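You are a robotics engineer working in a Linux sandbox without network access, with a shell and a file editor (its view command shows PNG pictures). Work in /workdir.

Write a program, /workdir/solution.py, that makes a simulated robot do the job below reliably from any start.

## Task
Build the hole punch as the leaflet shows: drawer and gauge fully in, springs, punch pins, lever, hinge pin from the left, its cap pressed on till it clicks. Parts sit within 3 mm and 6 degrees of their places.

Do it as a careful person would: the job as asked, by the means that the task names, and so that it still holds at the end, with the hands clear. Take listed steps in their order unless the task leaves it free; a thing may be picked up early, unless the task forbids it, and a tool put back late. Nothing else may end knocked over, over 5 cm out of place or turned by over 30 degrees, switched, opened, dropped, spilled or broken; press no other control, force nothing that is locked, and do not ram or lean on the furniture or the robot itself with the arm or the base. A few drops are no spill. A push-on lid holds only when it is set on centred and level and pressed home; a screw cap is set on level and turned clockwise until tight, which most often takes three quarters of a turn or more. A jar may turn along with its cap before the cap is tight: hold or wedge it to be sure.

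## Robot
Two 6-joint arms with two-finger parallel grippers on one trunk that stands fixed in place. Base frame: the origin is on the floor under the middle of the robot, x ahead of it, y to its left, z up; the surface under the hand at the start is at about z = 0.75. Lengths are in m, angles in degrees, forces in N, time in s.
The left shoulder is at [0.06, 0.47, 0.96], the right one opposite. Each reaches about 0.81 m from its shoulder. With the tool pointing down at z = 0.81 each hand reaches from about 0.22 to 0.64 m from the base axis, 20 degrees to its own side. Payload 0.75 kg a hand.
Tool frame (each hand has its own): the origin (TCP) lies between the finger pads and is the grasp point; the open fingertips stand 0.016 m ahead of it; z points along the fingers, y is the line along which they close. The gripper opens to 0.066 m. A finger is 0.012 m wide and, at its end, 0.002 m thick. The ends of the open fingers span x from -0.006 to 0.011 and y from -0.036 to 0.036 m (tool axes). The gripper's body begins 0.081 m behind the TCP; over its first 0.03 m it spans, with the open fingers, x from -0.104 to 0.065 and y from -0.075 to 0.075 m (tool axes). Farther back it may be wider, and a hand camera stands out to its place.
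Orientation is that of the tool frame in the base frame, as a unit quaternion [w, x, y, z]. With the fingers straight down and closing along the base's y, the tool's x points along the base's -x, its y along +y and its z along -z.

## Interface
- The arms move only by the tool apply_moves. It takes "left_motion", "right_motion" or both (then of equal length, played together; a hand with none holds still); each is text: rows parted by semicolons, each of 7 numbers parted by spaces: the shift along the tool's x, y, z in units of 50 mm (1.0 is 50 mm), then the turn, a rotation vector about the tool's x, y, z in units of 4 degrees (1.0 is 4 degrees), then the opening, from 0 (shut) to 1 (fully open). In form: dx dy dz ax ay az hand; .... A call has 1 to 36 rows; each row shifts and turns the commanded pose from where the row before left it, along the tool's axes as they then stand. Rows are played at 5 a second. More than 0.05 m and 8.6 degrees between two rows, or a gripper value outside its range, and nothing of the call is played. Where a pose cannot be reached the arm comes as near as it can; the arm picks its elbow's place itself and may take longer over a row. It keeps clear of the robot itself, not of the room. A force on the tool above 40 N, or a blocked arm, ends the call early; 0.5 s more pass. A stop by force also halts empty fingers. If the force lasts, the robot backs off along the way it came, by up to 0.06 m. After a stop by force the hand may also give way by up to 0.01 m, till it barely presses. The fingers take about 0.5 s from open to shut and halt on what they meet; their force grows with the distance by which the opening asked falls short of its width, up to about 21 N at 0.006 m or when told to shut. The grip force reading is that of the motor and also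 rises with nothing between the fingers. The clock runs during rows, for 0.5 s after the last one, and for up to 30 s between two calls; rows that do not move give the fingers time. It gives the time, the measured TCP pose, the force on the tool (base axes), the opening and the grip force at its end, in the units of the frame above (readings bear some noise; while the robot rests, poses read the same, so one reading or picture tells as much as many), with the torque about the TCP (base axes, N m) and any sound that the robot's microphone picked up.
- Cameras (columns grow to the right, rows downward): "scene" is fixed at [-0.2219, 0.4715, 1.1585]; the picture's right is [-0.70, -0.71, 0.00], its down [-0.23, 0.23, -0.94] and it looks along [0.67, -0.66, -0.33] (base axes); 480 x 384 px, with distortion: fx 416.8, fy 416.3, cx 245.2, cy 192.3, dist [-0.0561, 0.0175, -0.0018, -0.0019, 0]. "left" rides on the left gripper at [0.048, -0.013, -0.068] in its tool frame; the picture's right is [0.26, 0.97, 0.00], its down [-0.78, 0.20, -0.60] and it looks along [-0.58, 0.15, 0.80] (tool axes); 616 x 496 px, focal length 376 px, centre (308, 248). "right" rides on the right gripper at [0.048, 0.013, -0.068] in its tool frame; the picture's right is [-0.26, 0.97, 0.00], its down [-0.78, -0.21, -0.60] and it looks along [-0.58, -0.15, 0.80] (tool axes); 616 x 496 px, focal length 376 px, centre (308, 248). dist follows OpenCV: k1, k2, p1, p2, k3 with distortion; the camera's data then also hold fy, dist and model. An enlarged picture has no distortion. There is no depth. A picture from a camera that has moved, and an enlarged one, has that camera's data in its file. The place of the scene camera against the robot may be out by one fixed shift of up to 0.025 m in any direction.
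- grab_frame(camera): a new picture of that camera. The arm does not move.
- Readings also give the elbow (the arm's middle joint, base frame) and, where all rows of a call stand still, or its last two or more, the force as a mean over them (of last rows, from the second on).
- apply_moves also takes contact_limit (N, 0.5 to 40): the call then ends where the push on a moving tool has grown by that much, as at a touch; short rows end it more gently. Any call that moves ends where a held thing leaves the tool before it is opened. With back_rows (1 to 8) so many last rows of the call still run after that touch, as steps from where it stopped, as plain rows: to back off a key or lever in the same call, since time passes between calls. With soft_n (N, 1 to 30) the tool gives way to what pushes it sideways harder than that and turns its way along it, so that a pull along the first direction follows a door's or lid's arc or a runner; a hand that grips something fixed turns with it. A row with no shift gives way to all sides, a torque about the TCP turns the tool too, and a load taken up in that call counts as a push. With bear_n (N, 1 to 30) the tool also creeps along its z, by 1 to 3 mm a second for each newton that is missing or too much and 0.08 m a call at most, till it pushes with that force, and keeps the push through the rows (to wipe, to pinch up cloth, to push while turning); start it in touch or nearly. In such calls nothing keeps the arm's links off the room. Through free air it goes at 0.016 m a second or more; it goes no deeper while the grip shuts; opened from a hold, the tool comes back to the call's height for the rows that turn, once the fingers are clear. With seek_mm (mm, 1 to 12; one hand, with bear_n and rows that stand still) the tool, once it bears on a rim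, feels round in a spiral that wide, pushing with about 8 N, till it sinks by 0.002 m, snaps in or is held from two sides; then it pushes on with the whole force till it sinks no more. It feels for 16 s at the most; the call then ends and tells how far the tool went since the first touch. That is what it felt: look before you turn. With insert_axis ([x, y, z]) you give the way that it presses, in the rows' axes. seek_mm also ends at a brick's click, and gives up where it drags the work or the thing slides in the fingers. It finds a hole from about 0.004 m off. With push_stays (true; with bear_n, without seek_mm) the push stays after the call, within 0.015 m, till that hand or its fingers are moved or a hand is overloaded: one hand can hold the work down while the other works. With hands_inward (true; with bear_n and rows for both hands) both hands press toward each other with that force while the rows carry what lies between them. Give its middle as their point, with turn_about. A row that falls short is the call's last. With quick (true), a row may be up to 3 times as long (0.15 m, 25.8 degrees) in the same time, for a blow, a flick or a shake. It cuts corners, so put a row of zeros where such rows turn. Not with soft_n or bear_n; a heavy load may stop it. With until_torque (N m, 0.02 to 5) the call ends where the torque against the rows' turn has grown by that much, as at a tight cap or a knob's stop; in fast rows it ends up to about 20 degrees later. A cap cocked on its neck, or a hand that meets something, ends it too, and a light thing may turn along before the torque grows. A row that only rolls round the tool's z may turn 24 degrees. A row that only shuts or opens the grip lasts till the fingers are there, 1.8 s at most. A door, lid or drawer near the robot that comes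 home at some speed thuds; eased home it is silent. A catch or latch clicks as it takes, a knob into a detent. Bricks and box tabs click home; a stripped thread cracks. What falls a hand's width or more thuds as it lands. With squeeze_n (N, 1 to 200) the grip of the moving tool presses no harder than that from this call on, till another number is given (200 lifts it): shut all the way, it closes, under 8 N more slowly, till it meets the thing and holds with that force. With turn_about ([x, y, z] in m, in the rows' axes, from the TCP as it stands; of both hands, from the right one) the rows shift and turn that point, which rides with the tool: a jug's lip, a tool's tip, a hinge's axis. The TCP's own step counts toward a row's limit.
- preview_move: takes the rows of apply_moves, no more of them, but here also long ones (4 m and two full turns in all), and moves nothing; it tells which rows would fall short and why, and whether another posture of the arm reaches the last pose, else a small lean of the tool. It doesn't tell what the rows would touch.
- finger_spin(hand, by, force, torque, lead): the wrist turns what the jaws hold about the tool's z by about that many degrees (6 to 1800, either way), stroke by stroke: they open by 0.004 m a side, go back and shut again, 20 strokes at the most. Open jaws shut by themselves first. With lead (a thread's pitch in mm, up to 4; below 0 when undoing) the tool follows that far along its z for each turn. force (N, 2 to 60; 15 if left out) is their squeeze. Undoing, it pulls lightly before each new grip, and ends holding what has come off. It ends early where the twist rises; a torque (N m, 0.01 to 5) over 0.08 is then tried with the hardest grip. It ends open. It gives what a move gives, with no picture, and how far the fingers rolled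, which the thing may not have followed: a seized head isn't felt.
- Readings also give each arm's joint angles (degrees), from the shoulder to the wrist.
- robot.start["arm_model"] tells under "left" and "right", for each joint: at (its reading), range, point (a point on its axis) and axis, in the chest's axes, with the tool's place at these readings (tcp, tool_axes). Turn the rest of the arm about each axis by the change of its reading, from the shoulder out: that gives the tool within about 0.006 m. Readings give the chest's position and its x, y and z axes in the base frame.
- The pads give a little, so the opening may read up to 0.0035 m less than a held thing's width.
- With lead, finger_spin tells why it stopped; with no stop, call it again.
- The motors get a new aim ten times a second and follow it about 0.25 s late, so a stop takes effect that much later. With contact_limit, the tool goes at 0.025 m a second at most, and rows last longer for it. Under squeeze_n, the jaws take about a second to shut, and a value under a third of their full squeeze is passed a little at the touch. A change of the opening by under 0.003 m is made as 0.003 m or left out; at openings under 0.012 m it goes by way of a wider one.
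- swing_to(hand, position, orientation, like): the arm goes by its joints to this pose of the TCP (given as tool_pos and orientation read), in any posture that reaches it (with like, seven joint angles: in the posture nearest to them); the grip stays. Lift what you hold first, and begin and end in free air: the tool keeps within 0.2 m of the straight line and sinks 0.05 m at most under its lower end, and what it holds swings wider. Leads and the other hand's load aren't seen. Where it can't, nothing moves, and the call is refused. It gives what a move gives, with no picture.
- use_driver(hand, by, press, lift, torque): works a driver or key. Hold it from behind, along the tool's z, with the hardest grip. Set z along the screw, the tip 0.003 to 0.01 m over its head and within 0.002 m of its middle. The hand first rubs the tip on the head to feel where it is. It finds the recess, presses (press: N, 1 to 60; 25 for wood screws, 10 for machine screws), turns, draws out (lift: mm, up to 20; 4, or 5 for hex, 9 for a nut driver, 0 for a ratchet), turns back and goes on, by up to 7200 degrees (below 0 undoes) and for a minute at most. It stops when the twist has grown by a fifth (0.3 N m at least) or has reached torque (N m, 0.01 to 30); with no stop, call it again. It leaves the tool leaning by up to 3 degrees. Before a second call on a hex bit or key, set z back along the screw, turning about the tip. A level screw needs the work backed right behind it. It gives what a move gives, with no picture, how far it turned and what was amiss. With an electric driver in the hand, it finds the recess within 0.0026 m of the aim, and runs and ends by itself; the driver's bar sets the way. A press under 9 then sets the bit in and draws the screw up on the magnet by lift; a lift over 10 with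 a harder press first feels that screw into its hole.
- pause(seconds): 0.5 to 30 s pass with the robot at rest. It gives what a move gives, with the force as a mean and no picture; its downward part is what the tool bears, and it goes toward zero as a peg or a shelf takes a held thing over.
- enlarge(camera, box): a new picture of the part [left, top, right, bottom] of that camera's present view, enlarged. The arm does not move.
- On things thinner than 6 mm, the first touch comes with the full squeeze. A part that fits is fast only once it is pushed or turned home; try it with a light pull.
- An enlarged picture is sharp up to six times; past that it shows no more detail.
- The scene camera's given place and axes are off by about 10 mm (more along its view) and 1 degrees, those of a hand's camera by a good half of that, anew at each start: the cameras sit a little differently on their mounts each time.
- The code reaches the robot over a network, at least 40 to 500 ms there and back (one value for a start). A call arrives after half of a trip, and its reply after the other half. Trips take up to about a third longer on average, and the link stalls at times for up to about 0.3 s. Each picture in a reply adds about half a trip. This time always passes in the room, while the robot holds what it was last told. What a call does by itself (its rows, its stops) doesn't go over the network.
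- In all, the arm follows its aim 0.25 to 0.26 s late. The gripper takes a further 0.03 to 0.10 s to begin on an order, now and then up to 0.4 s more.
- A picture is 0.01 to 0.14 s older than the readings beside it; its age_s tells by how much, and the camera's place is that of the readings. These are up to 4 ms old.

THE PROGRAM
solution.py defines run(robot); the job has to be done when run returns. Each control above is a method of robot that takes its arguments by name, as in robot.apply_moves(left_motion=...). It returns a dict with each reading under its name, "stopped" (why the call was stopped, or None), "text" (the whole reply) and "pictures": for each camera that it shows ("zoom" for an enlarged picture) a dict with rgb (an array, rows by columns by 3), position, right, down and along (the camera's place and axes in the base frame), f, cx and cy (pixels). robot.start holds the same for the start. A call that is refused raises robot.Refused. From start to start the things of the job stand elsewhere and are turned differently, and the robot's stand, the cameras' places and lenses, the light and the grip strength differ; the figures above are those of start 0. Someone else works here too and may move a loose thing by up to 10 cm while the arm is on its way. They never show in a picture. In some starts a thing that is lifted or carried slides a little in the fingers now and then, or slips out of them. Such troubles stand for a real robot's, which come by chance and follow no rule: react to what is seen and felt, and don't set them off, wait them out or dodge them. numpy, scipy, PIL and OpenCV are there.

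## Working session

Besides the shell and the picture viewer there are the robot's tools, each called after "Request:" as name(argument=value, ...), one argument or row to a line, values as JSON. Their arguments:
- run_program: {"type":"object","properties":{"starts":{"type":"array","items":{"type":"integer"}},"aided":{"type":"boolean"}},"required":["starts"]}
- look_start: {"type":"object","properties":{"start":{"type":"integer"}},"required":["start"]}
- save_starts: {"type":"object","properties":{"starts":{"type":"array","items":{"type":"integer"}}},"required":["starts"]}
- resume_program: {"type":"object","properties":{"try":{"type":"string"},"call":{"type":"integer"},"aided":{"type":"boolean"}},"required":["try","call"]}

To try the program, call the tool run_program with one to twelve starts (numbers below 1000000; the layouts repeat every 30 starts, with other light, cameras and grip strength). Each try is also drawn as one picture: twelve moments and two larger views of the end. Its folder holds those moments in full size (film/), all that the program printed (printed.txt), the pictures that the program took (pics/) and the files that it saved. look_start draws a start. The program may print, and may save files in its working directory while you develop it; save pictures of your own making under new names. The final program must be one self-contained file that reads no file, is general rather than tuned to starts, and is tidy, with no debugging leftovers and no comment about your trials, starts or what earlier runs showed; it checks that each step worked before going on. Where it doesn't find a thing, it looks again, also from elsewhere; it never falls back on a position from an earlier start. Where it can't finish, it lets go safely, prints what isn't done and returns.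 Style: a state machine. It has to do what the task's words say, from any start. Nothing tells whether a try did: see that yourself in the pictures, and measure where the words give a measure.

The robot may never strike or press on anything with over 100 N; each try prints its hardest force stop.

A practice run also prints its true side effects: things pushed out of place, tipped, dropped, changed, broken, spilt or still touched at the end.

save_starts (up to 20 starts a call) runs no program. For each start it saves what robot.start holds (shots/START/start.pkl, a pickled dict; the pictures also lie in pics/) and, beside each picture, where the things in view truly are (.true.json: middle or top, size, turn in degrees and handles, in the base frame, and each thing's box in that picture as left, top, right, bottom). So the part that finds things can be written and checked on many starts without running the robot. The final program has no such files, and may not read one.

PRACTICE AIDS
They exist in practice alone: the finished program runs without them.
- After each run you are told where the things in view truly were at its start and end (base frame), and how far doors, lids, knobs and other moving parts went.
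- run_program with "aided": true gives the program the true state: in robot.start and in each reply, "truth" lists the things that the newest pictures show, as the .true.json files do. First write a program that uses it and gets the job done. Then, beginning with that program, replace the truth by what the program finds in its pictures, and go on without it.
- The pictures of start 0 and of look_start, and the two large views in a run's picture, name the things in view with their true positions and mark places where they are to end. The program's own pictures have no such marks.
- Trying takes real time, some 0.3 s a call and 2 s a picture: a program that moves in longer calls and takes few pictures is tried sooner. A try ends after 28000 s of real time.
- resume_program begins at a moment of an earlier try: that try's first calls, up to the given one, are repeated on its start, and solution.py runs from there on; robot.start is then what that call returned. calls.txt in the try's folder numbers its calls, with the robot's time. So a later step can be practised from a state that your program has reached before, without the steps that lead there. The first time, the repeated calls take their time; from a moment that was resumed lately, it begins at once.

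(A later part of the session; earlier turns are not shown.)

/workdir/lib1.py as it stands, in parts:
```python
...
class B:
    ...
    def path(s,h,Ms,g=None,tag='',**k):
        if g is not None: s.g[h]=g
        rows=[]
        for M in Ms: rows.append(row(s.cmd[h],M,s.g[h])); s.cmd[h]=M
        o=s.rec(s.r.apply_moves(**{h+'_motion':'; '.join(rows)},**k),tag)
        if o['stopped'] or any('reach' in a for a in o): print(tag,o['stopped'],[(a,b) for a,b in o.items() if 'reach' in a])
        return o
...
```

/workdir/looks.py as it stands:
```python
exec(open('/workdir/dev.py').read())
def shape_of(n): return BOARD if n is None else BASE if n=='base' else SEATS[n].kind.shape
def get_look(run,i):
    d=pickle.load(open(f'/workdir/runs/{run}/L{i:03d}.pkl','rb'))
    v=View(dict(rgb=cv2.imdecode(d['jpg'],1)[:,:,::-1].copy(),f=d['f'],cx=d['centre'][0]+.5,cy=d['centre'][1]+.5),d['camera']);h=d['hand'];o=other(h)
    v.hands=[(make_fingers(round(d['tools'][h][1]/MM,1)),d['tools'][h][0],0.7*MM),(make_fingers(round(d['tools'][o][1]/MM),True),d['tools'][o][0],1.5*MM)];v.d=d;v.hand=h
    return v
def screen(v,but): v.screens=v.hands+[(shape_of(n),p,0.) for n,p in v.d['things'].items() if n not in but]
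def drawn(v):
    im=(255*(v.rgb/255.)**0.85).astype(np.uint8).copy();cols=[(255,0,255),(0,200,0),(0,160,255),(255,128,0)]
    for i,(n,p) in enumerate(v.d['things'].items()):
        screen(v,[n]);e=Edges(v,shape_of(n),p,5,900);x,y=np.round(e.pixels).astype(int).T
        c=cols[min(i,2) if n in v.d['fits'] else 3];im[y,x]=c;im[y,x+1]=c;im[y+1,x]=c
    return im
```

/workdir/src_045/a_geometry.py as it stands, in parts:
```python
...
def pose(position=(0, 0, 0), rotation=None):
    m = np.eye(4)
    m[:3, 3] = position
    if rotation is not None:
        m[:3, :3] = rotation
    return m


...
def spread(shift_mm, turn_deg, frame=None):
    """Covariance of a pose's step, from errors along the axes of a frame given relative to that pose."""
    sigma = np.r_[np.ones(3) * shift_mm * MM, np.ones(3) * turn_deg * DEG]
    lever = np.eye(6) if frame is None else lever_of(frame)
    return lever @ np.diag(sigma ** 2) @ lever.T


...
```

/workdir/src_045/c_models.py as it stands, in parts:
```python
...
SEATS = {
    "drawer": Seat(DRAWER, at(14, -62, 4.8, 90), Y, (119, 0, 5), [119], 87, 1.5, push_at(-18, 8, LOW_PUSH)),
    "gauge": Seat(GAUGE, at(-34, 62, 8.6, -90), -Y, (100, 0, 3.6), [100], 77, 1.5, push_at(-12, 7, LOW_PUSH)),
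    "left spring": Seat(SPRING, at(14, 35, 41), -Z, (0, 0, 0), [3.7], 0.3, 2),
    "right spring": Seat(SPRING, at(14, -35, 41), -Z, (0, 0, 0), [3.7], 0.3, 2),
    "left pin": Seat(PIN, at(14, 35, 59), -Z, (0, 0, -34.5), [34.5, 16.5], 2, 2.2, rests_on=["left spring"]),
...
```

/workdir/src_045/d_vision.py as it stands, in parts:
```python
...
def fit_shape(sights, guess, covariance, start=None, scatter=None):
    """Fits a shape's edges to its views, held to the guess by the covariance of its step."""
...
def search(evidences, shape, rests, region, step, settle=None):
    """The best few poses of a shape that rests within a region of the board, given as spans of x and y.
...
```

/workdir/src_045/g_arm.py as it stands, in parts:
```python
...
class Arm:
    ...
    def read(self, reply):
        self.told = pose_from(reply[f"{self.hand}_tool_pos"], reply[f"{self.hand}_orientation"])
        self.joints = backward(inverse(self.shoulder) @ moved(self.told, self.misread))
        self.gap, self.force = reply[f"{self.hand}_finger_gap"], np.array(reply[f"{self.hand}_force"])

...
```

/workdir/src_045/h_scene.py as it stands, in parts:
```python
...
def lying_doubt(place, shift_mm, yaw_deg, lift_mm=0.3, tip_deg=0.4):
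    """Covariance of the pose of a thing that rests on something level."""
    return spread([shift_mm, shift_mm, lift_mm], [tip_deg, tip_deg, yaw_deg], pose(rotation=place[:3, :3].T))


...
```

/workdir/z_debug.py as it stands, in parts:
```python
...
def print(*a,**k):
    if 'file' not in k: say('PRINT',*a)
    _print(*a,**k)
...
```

View /workdir/pics/a.png

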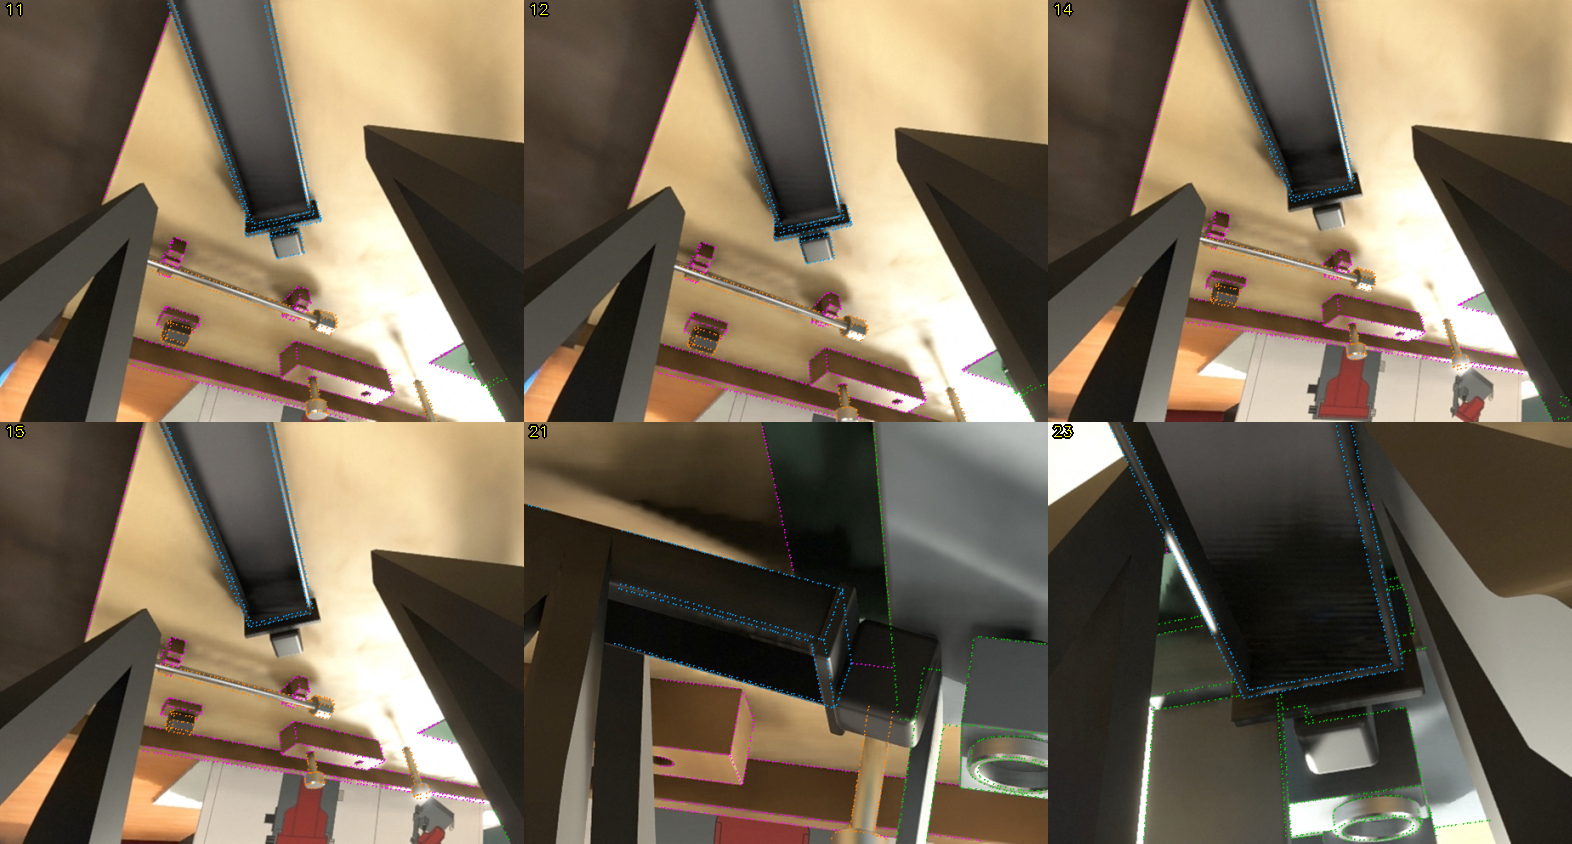

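```bash
cd /workdir; cat src/d_vision.py; cat z_debug.py | head -150
```

```text
# ---------------------------------------------------------------- pictures and fitting

class View:
    """One picture with the camera's pose and the things that may stand in the way."""

    def __init__(self, picture, camera=None):
        self.rgb = picture["rgb"]
        self.f, self.centre = picture["f"], np.array([picture["cx"], picture["cy"]]) - 0.5
        self.size = np.array(self.rgb.shape[1::-1])
        self.camera = camera
        self.screens, self.hands = [], []
        self.smooth = cv2.GaussianBlur(np.sqrt(self.rgb.astype(np.float32) + 12) * 20, (0, 0), 0.8)
        slope = np.linalg.norm(self.smooth[::4, 2::4] - self.smooth[::4, :-2:4], axis=2) / 2
        self.grain = max(0.7, np.median(slope[slope > 0.05]))

    def project(self, points):
        """Pixels of points in the camera's frame."""
        return points[..., :2] / np.maximum(points[..., 2:], 1e-3) * self.f + self.centre

    def pixels(self, points):
        return self.project(apply(inverse(self.camera), points))

    def within(self, pixels, margin=3):
        return ((pixels > margin) & (pixels < self.size - 1 - margin)).all(-1)

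    def sample(self, pixels):
        flat = pixels.reshape(len(pixels), -1, 2).astype(np.float32)
        values = cv2.remap(self.smooth, flat, None, cv2.INTER_LINEAR, borderMode=cv2.BORDER_REPLICATE)
        return values.reshape(pixels.shape[:-1] + (3,))

    def hidden(self, points):
        hidden = np.zeros(len(points), bool)
        for shape, place, swell in self.screens if len(points) else []:
            back = inverse(place)
            hidden |= shape.hides(apply(back, self.camera[:3, 3]), apply(back, points), swell)
        return hidden

    def contrast(self, pixels, normals, reach):
        """Edge strength, in units of the grain, along the normals at each pixel from -reach to reach."""
        across = np.arange(-reach - 1, reach + 2)[None, :, None, None] * normals[:, None, None]
        along = np.array([-1.5, 0, 1.5])[None, None, :, None] * (normals[:, ::-1] * [1, -1])[:, None, None]
        profile = self.sample(pixels[:, None, None] + across + along).mean(2)
        return np.linalg.norm(profile[:, 2:] - profile[:, :-2], axis=2) / 2 / self.grain


class Edges:
    """The edge samples of a shape that one view shows, and how they move with the shape's pose."""

    def __init__(self, view, shape, place, step=5.0, most=450):
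        relative = inverse(view.camera) @ place
        eye = inverse(relative)[:3, 3]
        index, points, probes, _ = shape.edges_facing(eye)
        local = apply(relative, points)
        pixels = view.project(local)
        run = view.project(local + shape.tangent[index] @ relative[:3, :3].T * shape.spacing) - pixels
        length = np.linalg.norm(run, axis=1) * view.within(pixels) * (local[:, 2] > 0.02)
        step = max(step, length.sum() / (2.5 * most))
        keep = np.flatnonzero(shape.rank[index] < length / step)
        keep = keep[~shape.hides(eye, probes[keep])]
        keep = keep[~view.hidden(apply(place, probes[keep]))]
        if len(keep) > most:
            keep = keep[np.linspace(0, len(keep) - 1, most).astype(int)]
        self.view, self.count = view, len(keep)
        self.points, self.pixels = points[keep], pixels[keep]
        self.normals = unit(run[keep])[:, ::-1] * [1, -1]
        local = local[keep]
        inward = -(self.normals * local[:, :2]).sum(1) / local[:, 2]
        self.gradient = np.c_[self.normals, inward] * view.f / local[:, 2:] @ relative[:3, :3]
        self.jacobian = np.c_[self.gradient, np.cross(self.points, self.gradient)]

    def peaks(self, reach):
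        """Offsets and merits of the picture's edges along each sample's normal."""
        strength = self.view.contrast(self.pixels, self.normals, reach + 1)
        before, here, after = strength[:, :-2], strength[:, 1:-1], strength[:, 2:]
        peak = (here >= before) & (here > after) & (here > 1.6)
        rival = cv2.dilate(strength.astype(np.float32), np.ones((1, 7), np.uint8))[:, 1:-1]
        offsets = np.arange(-reach, reach + 1) + peak * 0.5 * (before - after) / np.minimum(before - 2 * here + after, -1e-6)
        return offsets, peak * (here ** 2 / (here ** 2 + 12)) * (here / (rival + 1e-6))


def nearest_peaks(offsets, merits, expected, width):
    """The best edge near each expected offset, and its merit less the distance."""
    worth = merits * np.exp(-0.5 * ((offsets - expected[:, None]) / width) ** 2)
    best = worth.argmax(1)
    rows = np.arange(len(best))
    return offsets[rows, best], worth[rows, best]


class Fit:
    """A pose found in pictures: how sure it is, and which share of the expected edges was there."""

    def __init__(self, place, covariance, support=0.0, count=0):
        self.pose, self.covariance, self.support, self.count = place, covariance, support, count


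def gather_edges(sights, place, reach, most=450):
    groups = [Edges(view, shape, place, most=most // len(sights) + 40) for view, shape in sights]
    groups = [group for group in groups if group.count]
    if sum(group.count for group in groups) < 6:
        return None
    offsets, merits = (np.vstack(part) for part in zip(*(group.peaks(reach) for group in groups)))
    return np.vstack([group.jacobian for group in groups]), offsets, merits


def best_start(jacobian, offsets, merits, covariance, tries):
    """Lets many poses drawn from the covariance slide onto the edges, and gives the best one's step."""
    reach = offsets.shape[1] // 2
    grid = np.arange(-reach, reach + 1)
    values, vectors = np.linalg.eigh(covariance)
    root = vectors * np.sqrt(np.maximum(values, 1e-18))
    basis = jacobian @ root
    draws = np.random.default_rng(0).normal(size=(tries, 6)) * np.linspace(0, 1.5, tries)[:, None] ** 0.5
    rows = np.arange(len(basis))
    for width in (reach / 4 + 1, reach / 8 + 1, 1.5, 1.0):
        worth = merits[:, None, :] * np.exp(-0.5 * ((offsets[:, None, :] - grid[None, :, None]) / width) ** 2)
        aim, weight = np.take_along_axis(offsets, worth.argmax(2), 1), worth.max(2)
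        for _ in range(3):
            shift = draws @ basis.T
            cell = np.clip(np.round(shift).astype(int) + reach, 0, 2 * reach)
            w = weight[rows, cell] * (np.abs(shift) < reach + 1)
            normal = np.einsum("kn,ni,nj->kij", w, basis, basis, optimize=True) / (4 * width ** 2) + np.eye(6)
            draws = np.linalg.solve(normal, ((w * aim[rows, cell]) @ basis / (4 * width ** 2))[..., None])[..., 0]
    shift = draws @ basis.T
    cell = np.clip(np.round(shift).astype(int) + reach, 0, 2 * reach)
    score = (weight[rows, cell] * (np.abs(shift) < reach + 1)).sum(1) - (draws ** 2).sum(1) * (0.3 + len(rows) / 300)
    return root @ draws[score.argmax()]


def fit_shape(sights, guess, covariance, start=None, scatter=None):
    """Fits a shape's edges to its views, held to the guess by the covariance of its step."""
    place, scatter = guess if start is None else start, covariance if scatter is None else scatter
    stiffness = np.linalg.inv(covariance)
    found = gather_edges(sights, place, 1, 100)
    if found is None:
        return Fit(guess, covariance)
    wander = np.percentile(np.sqrt(np.einsum("ni,ij,nj->n", found[0], scatter, found[0])), 80)
    if wander > 1:
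        found = gather_edges(sights, place, int(np.clip(2.5 * wander, 5, 40)), 200) or found
        place = stepped(place, best_start(*found, scatter, int(np.clip(25 * wander, 40, 200))))
    for width in (2.5, 1.5, 1.0):
        found = gather_edges(sights, place, 6)
        if found is None:
            return Fit(guess, covariance)
        jacobian, offsets, merits = found
        step, pull = np.zeros(6), difference(guess, place)
        for _ in range(5):
            aim, weight = nearest_peaks(offsets, merits, jacobian @ step, width)
            weighted = jacobian * (weight / (3 * width ** 2))[:, None]
            normal = weighted.T @ jacobian + stiffness
            step = np.linalg.solve(normal, weighted.T @ aim - stiffness @ pull)
        place = stepped(place, step)
    support = nearest_peaks(offsets, merits, jacobian @ step, 1.3)[1].mean()
    return Fit(place, np.linalg.inv(normal), support, len(jacobian))


class Evidence:
    """For each pixel and edge direction, how much it speaks for a new thing's edge being there."""
    BINS = 8

    def __init__(self, view, known, slack):
        dx, dy = (cv2.Sobel(view.smooth, cv2.CV_32F, i, 1 - i, scale=1 / 8) for i in (1, 0))
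        xx, yy, xy = (dx * dx).sum(2), (dy * dy).sum(2), (dx * dy).sum(2)
        angle = 0.5 * np.arctan2(2 * xy, xx - yy)
        strength = np.sqrt((xx + yy + np.hypot(xx - yy, 2 * xy)) / 2) / np.float32(view.grain)
        grid = np.dstack(np.meshgrid(*(np.arange(n, dtype=np.float32) for n in view.size)))
        across = np.dstack([np.cos(angle), np.sin(angle)])
        for side in (-1, 1):
            strength_beside = cv2.remap(strength, grid + side * across, None, cv2.INTER_LINEAR)
            angle[strength < strength_beside] = np.nan
        merit = (strength > 1.6) * strength ** 2 / (strength ** 2 + 12)
        blind = np.zeros((self.BINS,) + merit.shape, np.uint8)
        for shape, place in known:
            edges = Edges(view, shape, place, 2.0, 4000)
            column, row = np.round(edges.pixels).astype(int).T
            for shift in (-0.5, 0.5):
                blind[self.bin_of(edges.normals, shift), row, column] = 1
        covered = self.cover(view)
        disc = cv2.getStructuringElement(cv2.MORPH_ELLIPSE, (2 * slack + 1,) * 2)
        self.view, self.maps = view, np.zeros(blind.shape, np.float32)
        for k in range(self.BINS):
            unknown = ~(cv2.dilate(blind[k], np.ones((5, 5), np.uint8)) | covered).astype(bool)
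            mine = (merit * unknown * (np.cos(2 * (angle - k * np.pi / self.BINS)) > 0.8)).astype(np.float32)
            near = cv2.GaussianBlur(cv2.dilate(mine, disc), (0, 0), 0.3 + slack / 3)
            self.maps[k] = (near - np.maximum(0.25, cv2.blur(near, (41, 41)))) * unknown
        self.maps[:, [0, -1]] = self.maps[:, :, [0, -1]] = 0
        self.openness = cv2.blur(1 - covered.astype(np.float32), (121, 121), borderType=cv2.BORDER_CONSTANT)

    def shows(self, point):
        """The share of the surroundings of a point that the picture shows."""
        pixel = self.view.pixels(point)
        return self.openness[int(pixel[1]), int(pixel[0])] if self.view.within(pixel) else 0.0

    @staticmethod
    def cover(view):
        covered = np.zeros(view.size[::-1], np.uint8)
        for shape, place, _ in view.hands:
            for corners in shape.pieces:
                local = apply(inverse(view.camera) @ place, corners)
                if (local[:, 2] > 0.005).sum() > 2:
                    pixels = np.clip(view.project(local[local[:, 2] > 0.005]), -9999, 9999).astype(np.int32)
                    cv2.fillConvexPoly(covered, cv2.convexHull(pixels), 1)
        return cv2.dilate(covered, np.ones((9, 9), np.uint8))

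    def bin_of(self, normals, shift=0.0):
        return np.round(np.arctan2(normals[:, 1], normals[:, 0]) / np.pi * self.BINS + shift).astype(int) % self.BINS

    def scores(self, shape, place, shifts):
        """The mean evidence along the shape's edges, for the pose shifted in many ways."""
        view = self.view
        relative = inverse(view.camera) @ place
        if not view.within(view.project(apply(relative, shape.middle)), -60):
            return np.zeros(len(shifts))
        points, tangents = shape.sketch(inverse(relative)[:3, 3])
        local = apply(relative, points)
        run = view.project(local + tangents @ relative[:3, :3].T * MM) - view.project(local)
        spots = local.astype(np.float32).T[:, None] + (shifts @ view.camera[:3, :3]).astype(np.float32).T[:, :, None]
        scale = np.float32(view.f) / np.maximum(spots[2], 0.01)
        column, row = (np.clip(spots[k] * scale + np.float32(view.centre[k] + 0.5), 0, view.size[k] - 1).astype(np.int32) for k in (0, 1))
        return self.maps.ravel()[(self.bin_of(run[:, ::-1] * [1, -1]) * view.size[1] + row) * view.size[0] + column].mean(1)

    def backing(self, shape, place):
        """The mean evidence along those edges of a shape that nothing hides; less where few of them show."""
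        edges = Edges(self.view, shape, place, 2.0, 300)
        column, row = np.round(edges.pixels).astype(int).T
        return self.maps[self.bin_of(edges.normals), row, column].sum() / (edges.count + shape.radius / (2 * MM))


def turned_round(rests, yaws):
    return [pose(rotation=turn(Z * yaw * DEG)) @ rest for rest in rests for yaw in yaws]


def search(evidences, shape, rests, region, step, settle=None):
    """The best few poses of a shape that rests within a region of the board, given as spans of x and y.

    settle turns a pose on the bare board into the one on whatever is there instead, or into None.
    """
    half = 3 if settle else 7
    cells = np.arange(-half, half + 1) * step
    shifts = np.array([(x, y, 0) for x in cells for y in cells])
    found, best = [], []
    for tile in itertools.product(*(np.arange(low, high, len(cells) * step) + half * step for low, high in region)):
        showing = heapq.nlargest(3, evidences, key=lambda evidence: evidence.shows(np.r_[tile, 0.015]))
        for rest in rests:
            place = settle(moved(rest, (*tile, 0))) if settle else moved(rest, (*tile, 0))
            if place is not None:
                scores = sum(evidence.scores(shape, place, shifts) for evidence in showing)
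                found.append((scores.max(), moved(place, shifts[scores.argmax()])))
    for _, place in heapq.nlargest(400, found, key=lambda entry: entry[0]):
        ends = apply(place, shape.corners)
        if len(best) < 6 and all(np.abs(ends - apply(other, shape.corners)).max() > 4 * step for other in best):
            best.append(place)
    return best


def fit_fingers(sights, guess, covariance):
    """Searches for the fingers in views of several openings, all round where they are expected."""
    cells = np.arange(-14, 15) * MM
    shifts = np.array(list(itertools.product(cells, cells, cells * 2))) @ sights[0][0].camera[:3, :3].T
    scores = sum(Evidence(view, [], 3).scores(shape, guess, shifts) for view, shape in sights)
    fits = []
    for _ in range(8):
        shift = shifts[scores.argmax()]
        scores[np.linalg.norm(shifts - shift, axis=1) < 3.5 * MM] = -np.inf
        fits.append(fit_shape(sights, guess, covariance, moved(guess, shift), spread(1.0, 0.7)))
    return max(fits, key=lambda fit: fit.support)




def yaw_of(d): return np.arctan2(d[1],d[0])/DEG
import pickle,time,os,copy,traceback,io,base64,zlib
np.set_printoptions(precision=2,suppress=True,linewidth=220)
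U=np.r_[[1000]*3,[57.3]*3];DBG=dict(n=0,calls=0,t0=time.process_time(),k=0);RESUME=None;LIMIT=11
def say(*a):
    print(f"[{DBG['calls']}]",*a,file=open('out.txt','a'))
def track(M,r,*a,**k):
    for h in a[0]:
        A=M.arms[h];q=A.aim-sag_and_friction(A.joints)[0];T=forward(A.joints);d=difference(forward(q),T)
        print(DBG['calls'],h[0],len(a[0][h]),(A.joints/DEG).round().astype(int),'res',(A.joints-q)/DEG,'mm',(T[:3,3]-forward(q)[:3,3])*1000,'F',A.force,file=open('track.txt','a'))
def _wrap(cls,name,after):
    f=getattr(cls,name)
    def g(self,*a,**k):
        r=f(self,*a,**k);after(self,r,*a,**k);return r
    setattr(cls,name,g)
class _Counting:
    def __init__(s,r): s.r=r;s.start=r.start;s.Refused=r.Refused
    def __getattr__(s,n):
        def call(**k):
            try: o=getattr(s.r,n)(**k)
            except s.r.Refused as e: say('REFUSED',n,str(e)[:200]);raise
            DBG['calls']+=1;DBG['t']=o.get('time_s',DBG.get('t'))
            if o.get('stopped'): say('STOPPED',o['stopped'])
            if n in('enlarge','grab_frame') and (DBG['calls']<8 or any(w in o['text'] for w in('heard','snap','click','thud'))): say('PICTEXT',o['text'][:300].replace('\n',' / '))
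            for line in o['text'].split('\n') if n not in('enlarge','grab_frame') else []:
                if line.strip() and not line.startswith(('left_','right_','chest','time_s','left joints','right joints')): say('TEXT',line[:300])
            return o
        return call
def _looked(S,v,hand,*a,**k):
    DBG['n']+=1
    d=dict(jpg=cv2.imencode('.jpg',v.rgb[:,:,::-1],[1,96])[1],f=v.f,centre=v.centre,camera=v.camera,hand=hand,things={n:S.belief.world(n) for n in S.shapes},fits=list(v.fits),
           tools={h:(S.belief.world(h),S.arms[h].gap+0.002*(S.held_by(h) is not None)) for h in HANDS})
    pickle.dump(d,open(f"L{DBG['n']:03d}.pkl",'wb'))
    say(f"L{DBG['n']}",hand,f"z{v.f/376:.1f}",' '.join(f"{n or 'board'}:{f.support:.2f}/{f.count}{'' if f.taken else '!'}{f.note}" for n,f in v.fits.items() if f.count))
_wrap(Scene,'look',_looked);_wrap(Mover,'play',track)
_measure=Scene.measure
def measure(S,v,n):
    c=v.hand+' camera';r0=inverse(S.belief.world(c))@S.belief.world(n);f=_measure(S,v,n);r1=inverse(S.belief.world(c))@S.belief.world(n)
    m=S.shapes[n].middle if n else apply(inverse(r0),[0,0,0.15]);f.note=f"({np.linalg.norm(apply(r1,m)-apply(r0,m))*1000:.1f},{size_of(difference(r0,r1))[1]:.1f}d)";return f
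Scene.measure=measure
def fmtp(M): return f"{M[:3,3]*1000} {turn_vector(M[:3,:3])/DEG}"
_wrap(Finder,'find',lambda F,r,n,*a,**k:say('find',n,r and fmtp(F.belief.world(n)),'merit',getattr(F,'merit',0),f"cpu {time.process_time()-DBG['t0']:.0f}"))
_wrap(Scene,'find_fingers',lambda S,r,h:say('fingers',h,r,difference(S.arms[h].mount,S.belief.local[h+' camera'])*U))
_wrap(Scene,'find_board',lambda S,r,h:say('board',h,r))
_wrap(Planner,'stopover',lambda P,r,n,*a:say('stopover',n,r and (fmtp(r[0]),r[1].hand,r[1].lean)))
_wrap(Handler,'pick',lambda H,r,n,p:say('picked',n,p.hand,p.lean,'gap',round(H.scene.arms[p.hand].gap*1000,1),'slip',difference(inverse(p.hold),H.belief.local[n])*U))
_wrap(Router,'watch',lambda R,r,h,*a:say('watch',h,r,R.belief.world(h+' camera')[:3,3]*1000))
def _fit(tag):
    def f(F,r,*a,**k):
        al,si=F.error();ex=()
        if tag=='look':
            ex=('base',F.belief.world('base')[:2,3]*1000,round(yaw_of(F.belief.world('base')[:3,0]),1))
            if isinstance(F,Pushing): ex+=('play',difference(np.eye(4),F.belief.local[F.hand])*U)
        say('  ',type(F).__name__[0],F.hand[0],tag,*((round(a[tag=='peck']*1000,1),) if tag!='look' else ()),f'short {al*1000:.1f} aside',np.round(si*1000,1),'rot',np.round(difference(F.tool(al),F.belief.world(F.hand))[3:]*57.3,1),'F',F.scene.arms[F.hand].force,*ex)
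    return f
for n in('look','peck','go_on'): _wrap(Fitting,n,_fit(n))
_wrap(Guide,'slide_to',_fit('slide'));_wrap(Pushing,'look',_fit('look'))
_wrap(Pushing,'aims_toward',lambda F,r,f:say('   force',F.hand,f))
_wrap(Fitting,'feel_rim',lambda F,r:say('   rim done',np.round(F.error()[0]*1000,1),np.round(F.error()[1]*1000,1)))
_wrap(Scene,'prefers',lambda S,r,v,n,*a:say('prefers',n,r))
def _checked(J,r):
    s=SEATS[J.name];say('check',J.name,r,np.array(s.misfit(J.belief.local[J.name],s.mark))*[1000,1000,1],fmtp(inverse(s.pose)@J.belief.local[J.name]),'base',fmtp(J.belief.world('base')))
_wrap(Job,'check',_checked)
_wrap(Handler,'examine',lambda H,r,n:say('examine',n,r,np.array(SEATS[n].misfit(H.belief.local[n],SEATS[n].mark))*[1000,1000,1]))
_wrap(Pushing,'push_home',lambda F,r,b:say('pushed',F.name,F.hand,F.plan.lean,round(F.error()[0]*1000,1),'base',fmtp(F.belief.world('base'))))
_print=print
def print(*a,**k):
    if 'file' not in k: say('PRINT',*a)
    _print(*a,**k)
def _statics():
    d={}
    for k,v in list(globals().items()):
        if isinstance(v,(type,Shape,Kind)) and not k.startswith('_'): d[k]=v
    for k,s in SEATS.items():
        d['seat',k]=s;d['shape',k]=s.kind.shape
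        for i,g in enumerate(s.kind.grips+[s.push]):
            if g: d['grip',k,i]=g
    return d
def dump_job(job):
    ids={id(v):k for k,v in _statics().items()};ids[id(job.scene.robot)]='robot'
    for v in job.scene.lenses.values(): v.rgb=v.smooth=None;v.hands=[]
    class P(pickle.Pickler):
        def persistent_id(s,o): return ids.get(id(o))
    b=io.BytesIO();P(b).dump((job,{k:DBG[k] for k in('n','calls','k')}));return b.getvalue()
def load_job(data,robot):
    job=_load_job(data,robot);job.scene.__dict__.setdefault('lost_at',collections.defaultdict(list));job.__dict__.setdefault('relays',collections.Counter());return job
def _load_job(data,robot):
    d=_statics();d['robot']=robot
    class P(pickle.Unpickler):
        def persistent_load(s,k): return d[k]
    job,dbg=P(io.BytesIO(data)).load();DBG.update(dbg);return job
_step=Job.step
def step(J):
    if sum(J.setbacks.values())>LIMIT or time.process_time()-DBG["t0"]>2500: J.state='end';say('DEV STOP');return
    DBG['k']+=1;open(f"S{DBG['k']:02d}.pkl",'wb').write(dump_job(J))
    say(f"==== S{DBG['k']:02d}",J.state,J.name,J.plan and (J.plan.hand,J.plan.lean),f"cpu {time.process_time()-DBG['t0']:.0f} t {DBG.get('t')}");_step(J)
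Job.step=step
def run(robot):
    robot=_Counting(robot)
    try:
        J=load_job(zlib.decompress(base64.b64decode(RESUME)),robot) if RESUME else Job(robot)
        if RESUME:
            DBG['k']-=1
            if 'left_tool_pos' in robot.start:
                J.mover.take(robot.start)
                for A in J.mover.arms.values():
                    if A.gap>A.opening+0.004 and not J.scene.held_by(A.hand) or A.gap<A.opening-0.004: A.opening=A.gap
            for h in HANDS: J.mover.anchor(h)
        go(J)
    except Exception: say(traceback.format_exc());print(traceback.format_exc()[-300:])
def go(J): J.run();say('END',f"cpu {time.process_time()-DBG['t0']:.0f} t {DBG.get('t')}")
```

```bash
cd /workdir; grep -n "prefers .* True" runs/0[34]*/out.txt | head -40; grep -c "other way round" runs/0[34]*/printed.txt | grep -v ":0"; cat src/g_arm.py
```

```text
runs/039_start51/out.txt:269:[283] prefers right spring True
runs/040_start44/out.txt:101:[118] prefers gauge True
runs/040_start81/out.txt:238:[232] prefers left spring True
runs/042_start1376/out.txt:148:[169] prefers gauge True
runs/046_start2194/out.txt:107:[121] prefers gauge True
runs/046_start2416/out.txt:31:[45] prefers drawer True
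runs/046_start2447/out.txt:303:[305] prefers left pin True
runs/046_start2416/printed.txt:1
# ---------------------------------------------------------------- moving the arms

FULL_GAP = 0.066
CAMERA_PLACES = {"left": (0.048, -0.013, -0.068), "right": (0.048, 0.013, -0.068)}
STIFFNESS = np.array([70, 230, 200, 10, 50, 10])


def pose_from(position, quaternion):
    return pose(position, Rotation.from_quat(np.roll(quaternion, -1)).as_matrix())


def camera_pose(picture):
    return pose(picture["position"], Rotation.from_matrix(np.c_[picture["right"], picture["down"], picture["along"]]).as_matrix())


class Arm:
    """One arm's readings, and the aim that its rows have built up."""

    def __init__(self, start, hand):
        self.hand = hand
        self.shoulder = pose(np.add(start["chest position"], start["arm_model"][hand]["point"][1]))
        self.misread, self.drag = np.zeros(3), np.ones(6)
        self.read(start)
        self.aim, self.opening = self.joints, self.gap
        self.mount = pose(CAMERA_PLACES[hand], self.told[:3, :3].T @ camera_pose(start["pictures"][hand])[:3, :3])

    def read(self, reply):
        self.told = pose_from(reply[f"{self.hand}_tool_pos"], reply[f"{self.hand}_orientation"])
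        self.joints = backward(inverse(self.shoulder) @ moved(self.told, self.misread))
        self.gap, self.force = reply[f"{self.hand}_finger_gap"], np.array(reply[f"{self.hand}_force"])

    def read_camera(self, picture):
        """A picture tells the pose more finely than the readings, which are brought into line with it."""
        tool = camera_pose(picture) @ inverse(self.mount)
        self.joints = backward(inverse(self.shoulder) @ tool)
        self.misread += 0.4 * np.clip(tool[:3, 3] - self.told[:3, 3] - self.misread, -MM, MM)

    def lead(self, joints):
        sag, friction = sag_and_friction(joints)
        return sag, friction * self.drag

    def resting_aim(self, joints=None):
        joints = self.joints if joints is None else joints
        return joints + self.lead(joints)[0]

    def sliding_aims(self, path):
        """Aims that carry the joints along a path against weight and friction."""
        padded = np.vstack([self.joints, self.joints, path, path[-1]])
        way = np.tanh((padded[3:] - padded[:-3]) / (0.04 * DEG))
        sag, friction = self.lead(path)
        aims = path + sag + friction * way
        return np.vstack([aims, aims[-1], aims[-1], aims[-1]]), way[-1]

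    def learn(self, target, way):
        """Where a free move has ended tells where the robot's aim truly lies, and how strong the friction is."""
        short = target - self.joints
        self.aim = self.aim - 0.35 * short / max(1, np.abs(short).max() / (2 * DEG))
        sliding = np.clip(short, -0.3 * DEG, 0.3 * DEG) * (np.abs(way) > 0.9)
        self.drag = np.clip(self.drag + 0.05 * sliding * way / self.lead(target)[1], 0.6, 1.7)

    def rows(self, aims, openings):
        tools, rows = forward(np.vstack([self.aim, aims])), []
        for before, after, opening in zip(tools, tools[1:], openings):
            step = difference(before, after)
            numbers = np.r_[step[:3] / 0.05, step[3:] / (4 * DEG), np.clip(opening / FULL_GAP, 0, 1)]
            rows.append(" ".join(f"{number:.6f}" for number in numbers))
        return ";".join(rows)


def timed(path, pace):
    """Spreads a path of joint angles over rows, easing in and out; pace is a share of the top speed."""
    legs = [np.linspace(a, b, int(np.abs(b - a).max() / (3 * DEG)) + 1, endpoint=False) for a, b in zip(path, path[1:])]
    path = np.vstack([*legs, path[-1]])
    tools = forward(path)
    steps = np.array([size_of(difference(a, b)) for a, b in zip(tools, tools[1:])])
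    cost = np.maximum((steps / [42, 7]).max(1), np.abs(np.diff(path, axis=0)).max(1) / (9 * DEG)) / pace
    clock = np.r_[0, np.cumsum(cost + 1e-9)]
    count = int(np.ceil(clock[-1])) + 2
    speed = np.minimum(1, np.minimum(np.arange(count) + 1, count - np.arange(count)) / 3 + 0.17)
    times = np.cumsum(speed) / speed.sum() * clock[-1]
    return np.array([np.interp(times, clock, column) for column in path.T]).T


class Mover:
    """Sends rows to the robot and keeps the belief in step with the readings."""

    def __init__(self, robot, belief):
        self.robot, self.belief = robot, belief
        self.arms = {hand: Arm(robot.start, hand) for hand in HANDS}
        self.clicked = False

    def take(self, reply):
        for hand, arm in self.arms.items():
            arm.read(reply)
            self.belief.read_joints(hand, arm.joints)
        return self.listen(reply)

    def listen(self, reply):
        sounds = " ".join(line for line in reply["text"].splitlines() if line.startswith("heard"))
        self.clicked = self.clicked or "snap" in sounds or "click" in sounds
        return reply

    def anchor(self, hand):
        """Sets the robot's aim outright to where the arm stands, so that the rows count from a known pose."""
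        arm = self.arms[hand]
        arm.aim = arm.resting_aim()
        aim = arm.shoulder @ forward(arm.aim)
        try:
            self.take(self.robot.swing_to(hand=hand, position=aim[:3, 3].tolist(),
                                          orientation=np.roll(Rotation.from_matrix(aim[:3, :3]).as_quat(), 1).tolist()))
        except self.robot.Refused:
            pass

    def play(self, aims, openings=None):
        """Plays aims for one or both hands. Gives the reason if the robot stopped short."""
        count = max(len(a) for a in aims.values())
        openings = {hand: np.atleast_1d((openings or {}).get(hand, self.arms[hand].opening)) for hand in aims}
        for first in range(0, count, 36):
            index = np.arange(first, min(count, first + 36))
            reason = self._send({hand: [np.take(it[hand], index, 0, mode="clip") for it in (aims, openings)] for hand in aims})
            if reason:
                for hand in aims:
                    self.anchor(hand)
                return reason
        return None

    def _send(self, motions):
        try:
            reply = self.robot.apply_moves(**{f"{hand}_motion": self.arms[hand].rows(*motion) for hand, motion in motions.items()})
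        except self.robot.Refused as refusal:
            return f"refused: {refusal}"
        for hand, (aims, openings) in motions.items():
            self.arms[hand].aim, self.arms[hand].opening = aims[-1], openings[-1]
        return self.take(reply)["stopped"] or next((key for key in reply if "out of reach" in key), None)

    def follow(self, hand, path, pace=1.0, opening=None, free=True):
        """Moves along a path of joint angles and comes to rest at its end."""
        arm = self.arms[hand]
        path = timed(np.vstack([arm.joints, path]), pace)
        aims, way = arm.sliding_aims(path)
        reason = self.play({hand: np.vstack([aims, arm.resting_aim(path[-1])])}, None if opening is None else {hand: opening})
        if free and not reason:
            arm.learn(path[-1], way)
        return reason

    def line_to(self, hand, tool, start=None):
        """Joint angles along the straight way to a pose of the tool."""
        start = self.belief.world(hand) if start is None else start
        step = difference(start, tool)
        count = int(max(size_of(step)) / 10) + 1
        return self.belief.joints_for(hand, np.array([stepped(start, step * (k + 1) / count) for k in range(count)]))

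    def glide(self, hand, tool, pace=0.3, opening=None, free=True):
        return self.follow(hand, self.line_to(hand, tool), pace, opening, free)

    def settle(self, hand, tool, within, point=Grip.PINCH, pace=0.15):
        """Brings a point of the tool to its place within so many millimetres, as far as the readings tell."""
        for _ in range(3):
            shift, angle = size_of(difference(self.belief.world(hand) @ pose(point), tool @ pose(point)))
            reason = (shift > within or angle > within) and self.glide(hand, tool, pace)
            if reason:
                return reason
        return None

    def set_opening(self, hand, opening, rows=1):
        """Opens or shuts the fingers, over several rows for a gentle touch."""
        arm = self.arms[hand]
        openings = np.linspace(min(arm.opening, arm.gap + 0.006), opening, rows + 1)[1:]
        return self.play({hand: [arm.aim] * (rows + 4)}, {hand: openings})
```

```bash
cd /workdir; cat dev.py; cat > flip1.py <<'E'
exec(open('/workdir/looks.py').read())
import glob,re,os
rows=[]
for run in sorted(glob.glob('runs/04[0236]_*')):
    if not os.path.exists(run+'/out.txt'): continue
    lines=open(run+'/out.txt').read().split('\n');state=None
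    for i,l in enumerate(lines):
        m=re.search(r'==== S\d+ (\w+)',l)
        if m: state=m.group(1)
        m=re.search(r'prefers (.*) (True|False)',l)
        if m and state in('pick','relay'):
            name=m.group(1);k=int(re.search(r'L(\d+)',lines[i-1]).group(1))
            v=get_look(os.path.basename(run),k);kind=SEATS[name].kind;p=v.d['things'][name];screen(v,[name])
            a=fit_shape([(v,kind.shape)],p,spread(1.5,2,pose(kind.shape.middle)));t=p@kind.end_for_end
            b=fit_shape([(v,kind.shape)],t,lying_doubt(t,1.5,2))
            print(f"{os.path.basename(run):15s} L{k:<4d}{name:10s} z{v.f/376:.1f} true {a.support:.2f}/{a.count:3d} flip {b.support:.2f}/{b.count:3d}  dsup {a.support-b.support:+.2f}  net {a.count*(a.support-.5)-b.count*(b.support-.5):+6.1f} net4 {a.count*(a.support-.4)-b.count*(b.support-.4):+6.1f}",flush=True)
E
python3 flip1.py > flip1.txt; for n in drawer gauge "hinge pin" cap; do grep -c "$n" flip1.txt; grep "$n" flip1.txt | awk '{print $(NF-2), $0}' | sort -n | cut -d' ' -f2- | head -14; done
```

```text
import pickle,glob,sys,time,json,os
for _f in sorted(glob.glob('/workdir/src/[a-y]_*.py')): exec(compile(open(_f).read(),_f,'exec'))
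np.set_printoptions(precision=3,suppress=True,linewidth=170)
def load(run): return pickle.load(open(f'/workdir/runs/{run}/log.pkl','rb'))
def campose(p): return pose(p['position'],Rotation.from_matrix(np.c_[p['right'],p['down'],p['along']]).as_matrix())
def overlay(view,items,scale=1,gain=None):
    im=view.rgb.astype(np.float32)
    if gain: im=255*(im/255)**gain
    im=cv2.resize(im.astype(np.uint8),None,fx=scale,fy=scale,interpolation=cv2.INTER_CUBIC)
    cols=[(255,0,255),(0,255,0),(0,200,255),(255,128,0),(255,0,0),(0,0,255)]
    for k,(sh,pl) in enumerate(items):
        e=Edges(view,sh,pl,step=4.0/scale,most=3000)
        for p in e.pixels:
            x,y=np.round((p+0.5)*scale-0.5).astype(int); im[y,x]=cols[k%6]
            if scale<2: im[y,x+1]=cols[k%6]
    return im
def sheet(ims,cols=3,out='/workdir/pics/a.png',tags=None,scale=1):
    ims=[np.ascontiguousarray(cv2.resize(i,None,fx=scale,fy=scale,interpolation=cv2.INTER_AREA) if scale!=1 else i.copy()) for i in ims]
    for i,t in zip(ims,tags or []): cv2.putText(i,str(t),(4,14),0,0.5,(0,0,0),3); cv2.putText(i,str(t),(4,14),0,0.5,(255,255,0),1)
    while len(ims)%cols: ims.append(ims[0]*0)
    cv2.imwrite(out,np.vstack([np.hstack(ims[i:i+cols]) for i in range(0,len(ims),cols)])[:,:,::-1])
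def fmt(M): return f"{M[:3,3]*1000} {turn_vector(M[:3,:3])/DEG}"
54
046_start2416   L15  drawer     z1.0 true 0.89/221 flip 0.83/299  dsup +0.06  net  -12.7 net4  -20.5
046_start2416   L28  drawer     z1.0 true 0.81/221 flip 0.76/300  dsup +0.04  net  -11.4 net4  -19.3
046_start2416   L54  drawer     z1.0 true 0.83/199 flip 0.78/277  dsup +0.05  net  -11.0 net4  -18.8
046_start2416   L82  drawer     z1.0 true 0.86/202 flip 0.78/282  dsup +0.08  net   -5.9 net4  -13.9
046_start2416   L112 drawer     z1.0 true 0.88/214 flip 0.80/290  dsup +0.08  net   -5.3 net4  -12.9
046_start2416   L12  drawer     z1.0 true 0.85/324 flip 0.90/244  dsup -0.06  net  +14.1 net4  +22.1
040_start81     L17  drawer     z1.0 true 0.82/213 flip 0.68/281  dsup +0.13  net  +16.4 net4   +9.6
042_start1156   L12  drawer     z1.0 true 0.84/313 flip 0.86/236  dsup -0.03  net  +20.1 net4  +27.8
043_start2032   L12  drawer     z1.0 true 0.89/200 flip 0.70/276  dsup +0.19  net  +23.0 net4  +15.4
043_start2023   L12  drawer     z1.0 true 0.90/216 flip 0.70/290  dsup +0.20  net  +27.3 net4  +19.9
043_start2015   L12  drawer     z1.0 true 0.95/212 flip 0.72/287  dsup +0.22  net  +30.1 net4  +22.6
042_start847    L12  drawer     z1.0 true 0.82/195 flip 0.62/268  dsup +0.20  net  +30.6 net4  +23.3
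040_start55     L12  drawer     z1.0 true 0.80/196 flip 0.60/267  dsup +0.20  net  +32.1 net4  +25.0
042_start300    L11  drawer     z1.0 true 0.94/223 flip 0.72/302  dsup +0.22  net  +32.1 net4  +24.2
52
043_start2036   L55  gauge      z1.0 true 0.84/ 94 flip 0.82/ 56  dsup +0.02  net  +14.2 net4  +18.0
042_start1467   L38  gauge      z1.0 true 0.85/ 93 flip 0.82/ 57  dsup +0.03  net  +14.6 net4  +18.2
042_start1376   L41  gauge      z1.0 true 0.88/ 90 flip 0.84/ 56  dsup +0.04  net  +15.2 net4  +18.6
040_start55     L38  gauge      z1.0 true 0.96/ 45 flip 0.49/ 84  dsup +0.47  net  +21.5 net4  +17.6
046_start2226   L39  gauge      z1.0 true 0.97/ 72 flip 0.59/110  dsup +0.38  net  +23.8 net4  +20.0
042_start1467   L44  gauge      z1.0 true 0.99/ 50 flip 0.50/ 87  dsup +0.49  net  +24.5 net4  +20.8
043_start2028   L39  gauge      z1.0 true 0.96/ 76 flip 0.58/115  dsup +0.37  net  +25.2 net4  +21.3
042_start1376   L47  gauge      z1.0 true 0.97/ 47 flip 0.46/ 85  dsup +0.51  net  +25.4 net4  +21.6
040_start84     L38  gauge      z1.0 true 0.98/ 46 flip 0.46/ 84  dsup +0.52  net  +25.6 net4  +21.8
040_start47     L38  gauge      z1.0 true 0.97/ 45 flip 0.43/ 81  dsup +0.54  net  +26.7 net4  +23.1
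043_start2032   L46  gauge      z1.0 true 0.99/ 45 flip 0.44/ 85  dsup +0.55  net  +26.9 net4  +22.9
046_start2320   L47  gauge      z1.0 true 0.98/ 44 flip 0.43/ 86  dsup +0.55  net  +26.9 net4  +22.7
042_start1030   L41  gauge      z1.0 true 0.98/ 48 flip 0.45/ 85  dsup +0.53  net  +27.3 net4  +23.6
046_start2384   L38  gauge      z1.0 true 0.97/ 46 flip 0.43/ 84  dsup +0.54  net  +27.3 net4  +23.5
88
042_start1156   L200 hinge pin  z1.0 true 0.62/130 flip 0.56/ 96  dsup +0.06  net  +10.3 net4  +13.7
042_start512    L217 hinge pin  z1.1 true 0.63/150 flip 0.55/163  dsup +0.08  net  +11.4 net4  +10.1
040_start49     L197 hinge pin  z1.0 true 0.68/132 flip 0.62/100  dsup +0.06  net  +11.8 net4  +15.0
046_start2352   L230 hinge pin  z1.7 true 0.57/235 flip 0.52/177  dsup +0.05  net  +12.6 net4  +18.4
042_start1030   L223 hinge pin  z1.0 true 0.68/126 flip 0.61/ 86  dsup +0.07  net  +13.2 net4  +17.2
040_start84     L198 hinge pin  z1.1 true 0.60/176 flip 0.52/174  dsup +0.08  net  +14.6 net4  +14.8
046_start2226   L197 hinge pin  z1.2 true 0.62/171 flip 0.53/174  dsup +0.09  net  +14.6 net4  +14.3
043_start2019   L235 hinge pin  z1.1 true 0.64/143 flip 0.52/169  dsup +0.12  net  +16.4 net4  +13.8
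042_start604    L212 hinge pin  z1.4 true 0.66/231 flip 0.58/184  dsup +0.09  net  +23.5 net4  +28.2
046_start2384   L192 hinge pin  z1.6 true 0.58/230 flip 0.45/182  dsup +0.12  net  +26.3 net4  +31.1
043_start2030   L210 hinge pin  z1.6 true 0.59/235 flip 0.44/181  dsup +0.15  net  +31.8 net4  +37.2
040_start63     L223 hinge pin  z1.8 true 0.63/233 flip 0.48/179  dsup +0.15  net  +33.8 net4  +39.2
040_start47     L210 hinge pin  z1.1 true 0.67/182 flip 0.48/184  dsup +0.19  net  +34.7 net4  +34.5
046_start2288   L228 hinge pin  z1.7 true 0.71/248 flip 0.59/183  dsup +0.12  net  +35.8 net4  +42.3
44
040_start58     L250 cap        z3.0 true 0.83/246 flip 0.67/257  dsup +0.16  net  +36.4 net4  +35.3
046_start2131   L227 cap        z3.4 true 0.86/248 flip 0.69/259  dsup +0.16  net  +38.0 net4  +36.9
043_start2039   L236 cap        z3.4 true 0.81/288 flip 0.68/273  dsup +0.13  net  +39.4 net4  +40.9
046_start2447   L315 cap        z3.2 true 0.87/244 flip 0.71/244  dsup +0.16  net  +39.4 net4  +39.4
040_start44     L233 cap        z3.6 true 0.84/252 flip 0.68/258  dsup +0.16  net  +39.8 net4  +39.2
046_start2320   L238 cap        z3.6 true 0.81/287 flip 0.68/278  dsup +0.13  net  +39.8 net4  +40.7
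046_start2257   L253 cap        z3.5 true 0.78/251 flip 0.62/244  dsup +0.16  net  +40.6 net4  +41.3
042_start300    L226 cap        z3.4 true 0.81/245 flip 0.65/245  dsup +0.17  net  +40.7 net4  +40.7
040_start47     L249 cap        z3.0 true 0.79/252 flip 0.64/243  dsup +0.16  net  +40.8 net4  +41.7
042_start1376   L261 cap        z3.2 true 0.86/245 flip 0.68/257  dsup +0.18  net  +41.3 net4  +40.1
040_start42     L240 cap        z3.4 true 0.83/243 flip 0.66/245  dsup +0.17  net  +41.5 net4  +41.3
043_start2030   L243 cap        z3.1 true 0.84/292 flip 0.70/278  dsup +0.13  net  +41.9 net4  +43.3
046_start2384   L223 cap        z3.3 true 0.78/246 flip 0.60/256  dsup +0.18  net  +42.1 net4  +41.1
042_start938    L240 cap        z3.5 true 0.79/245 flip 0.62/247  dsup +0.17  net  +42.3 net4  +42.1
```

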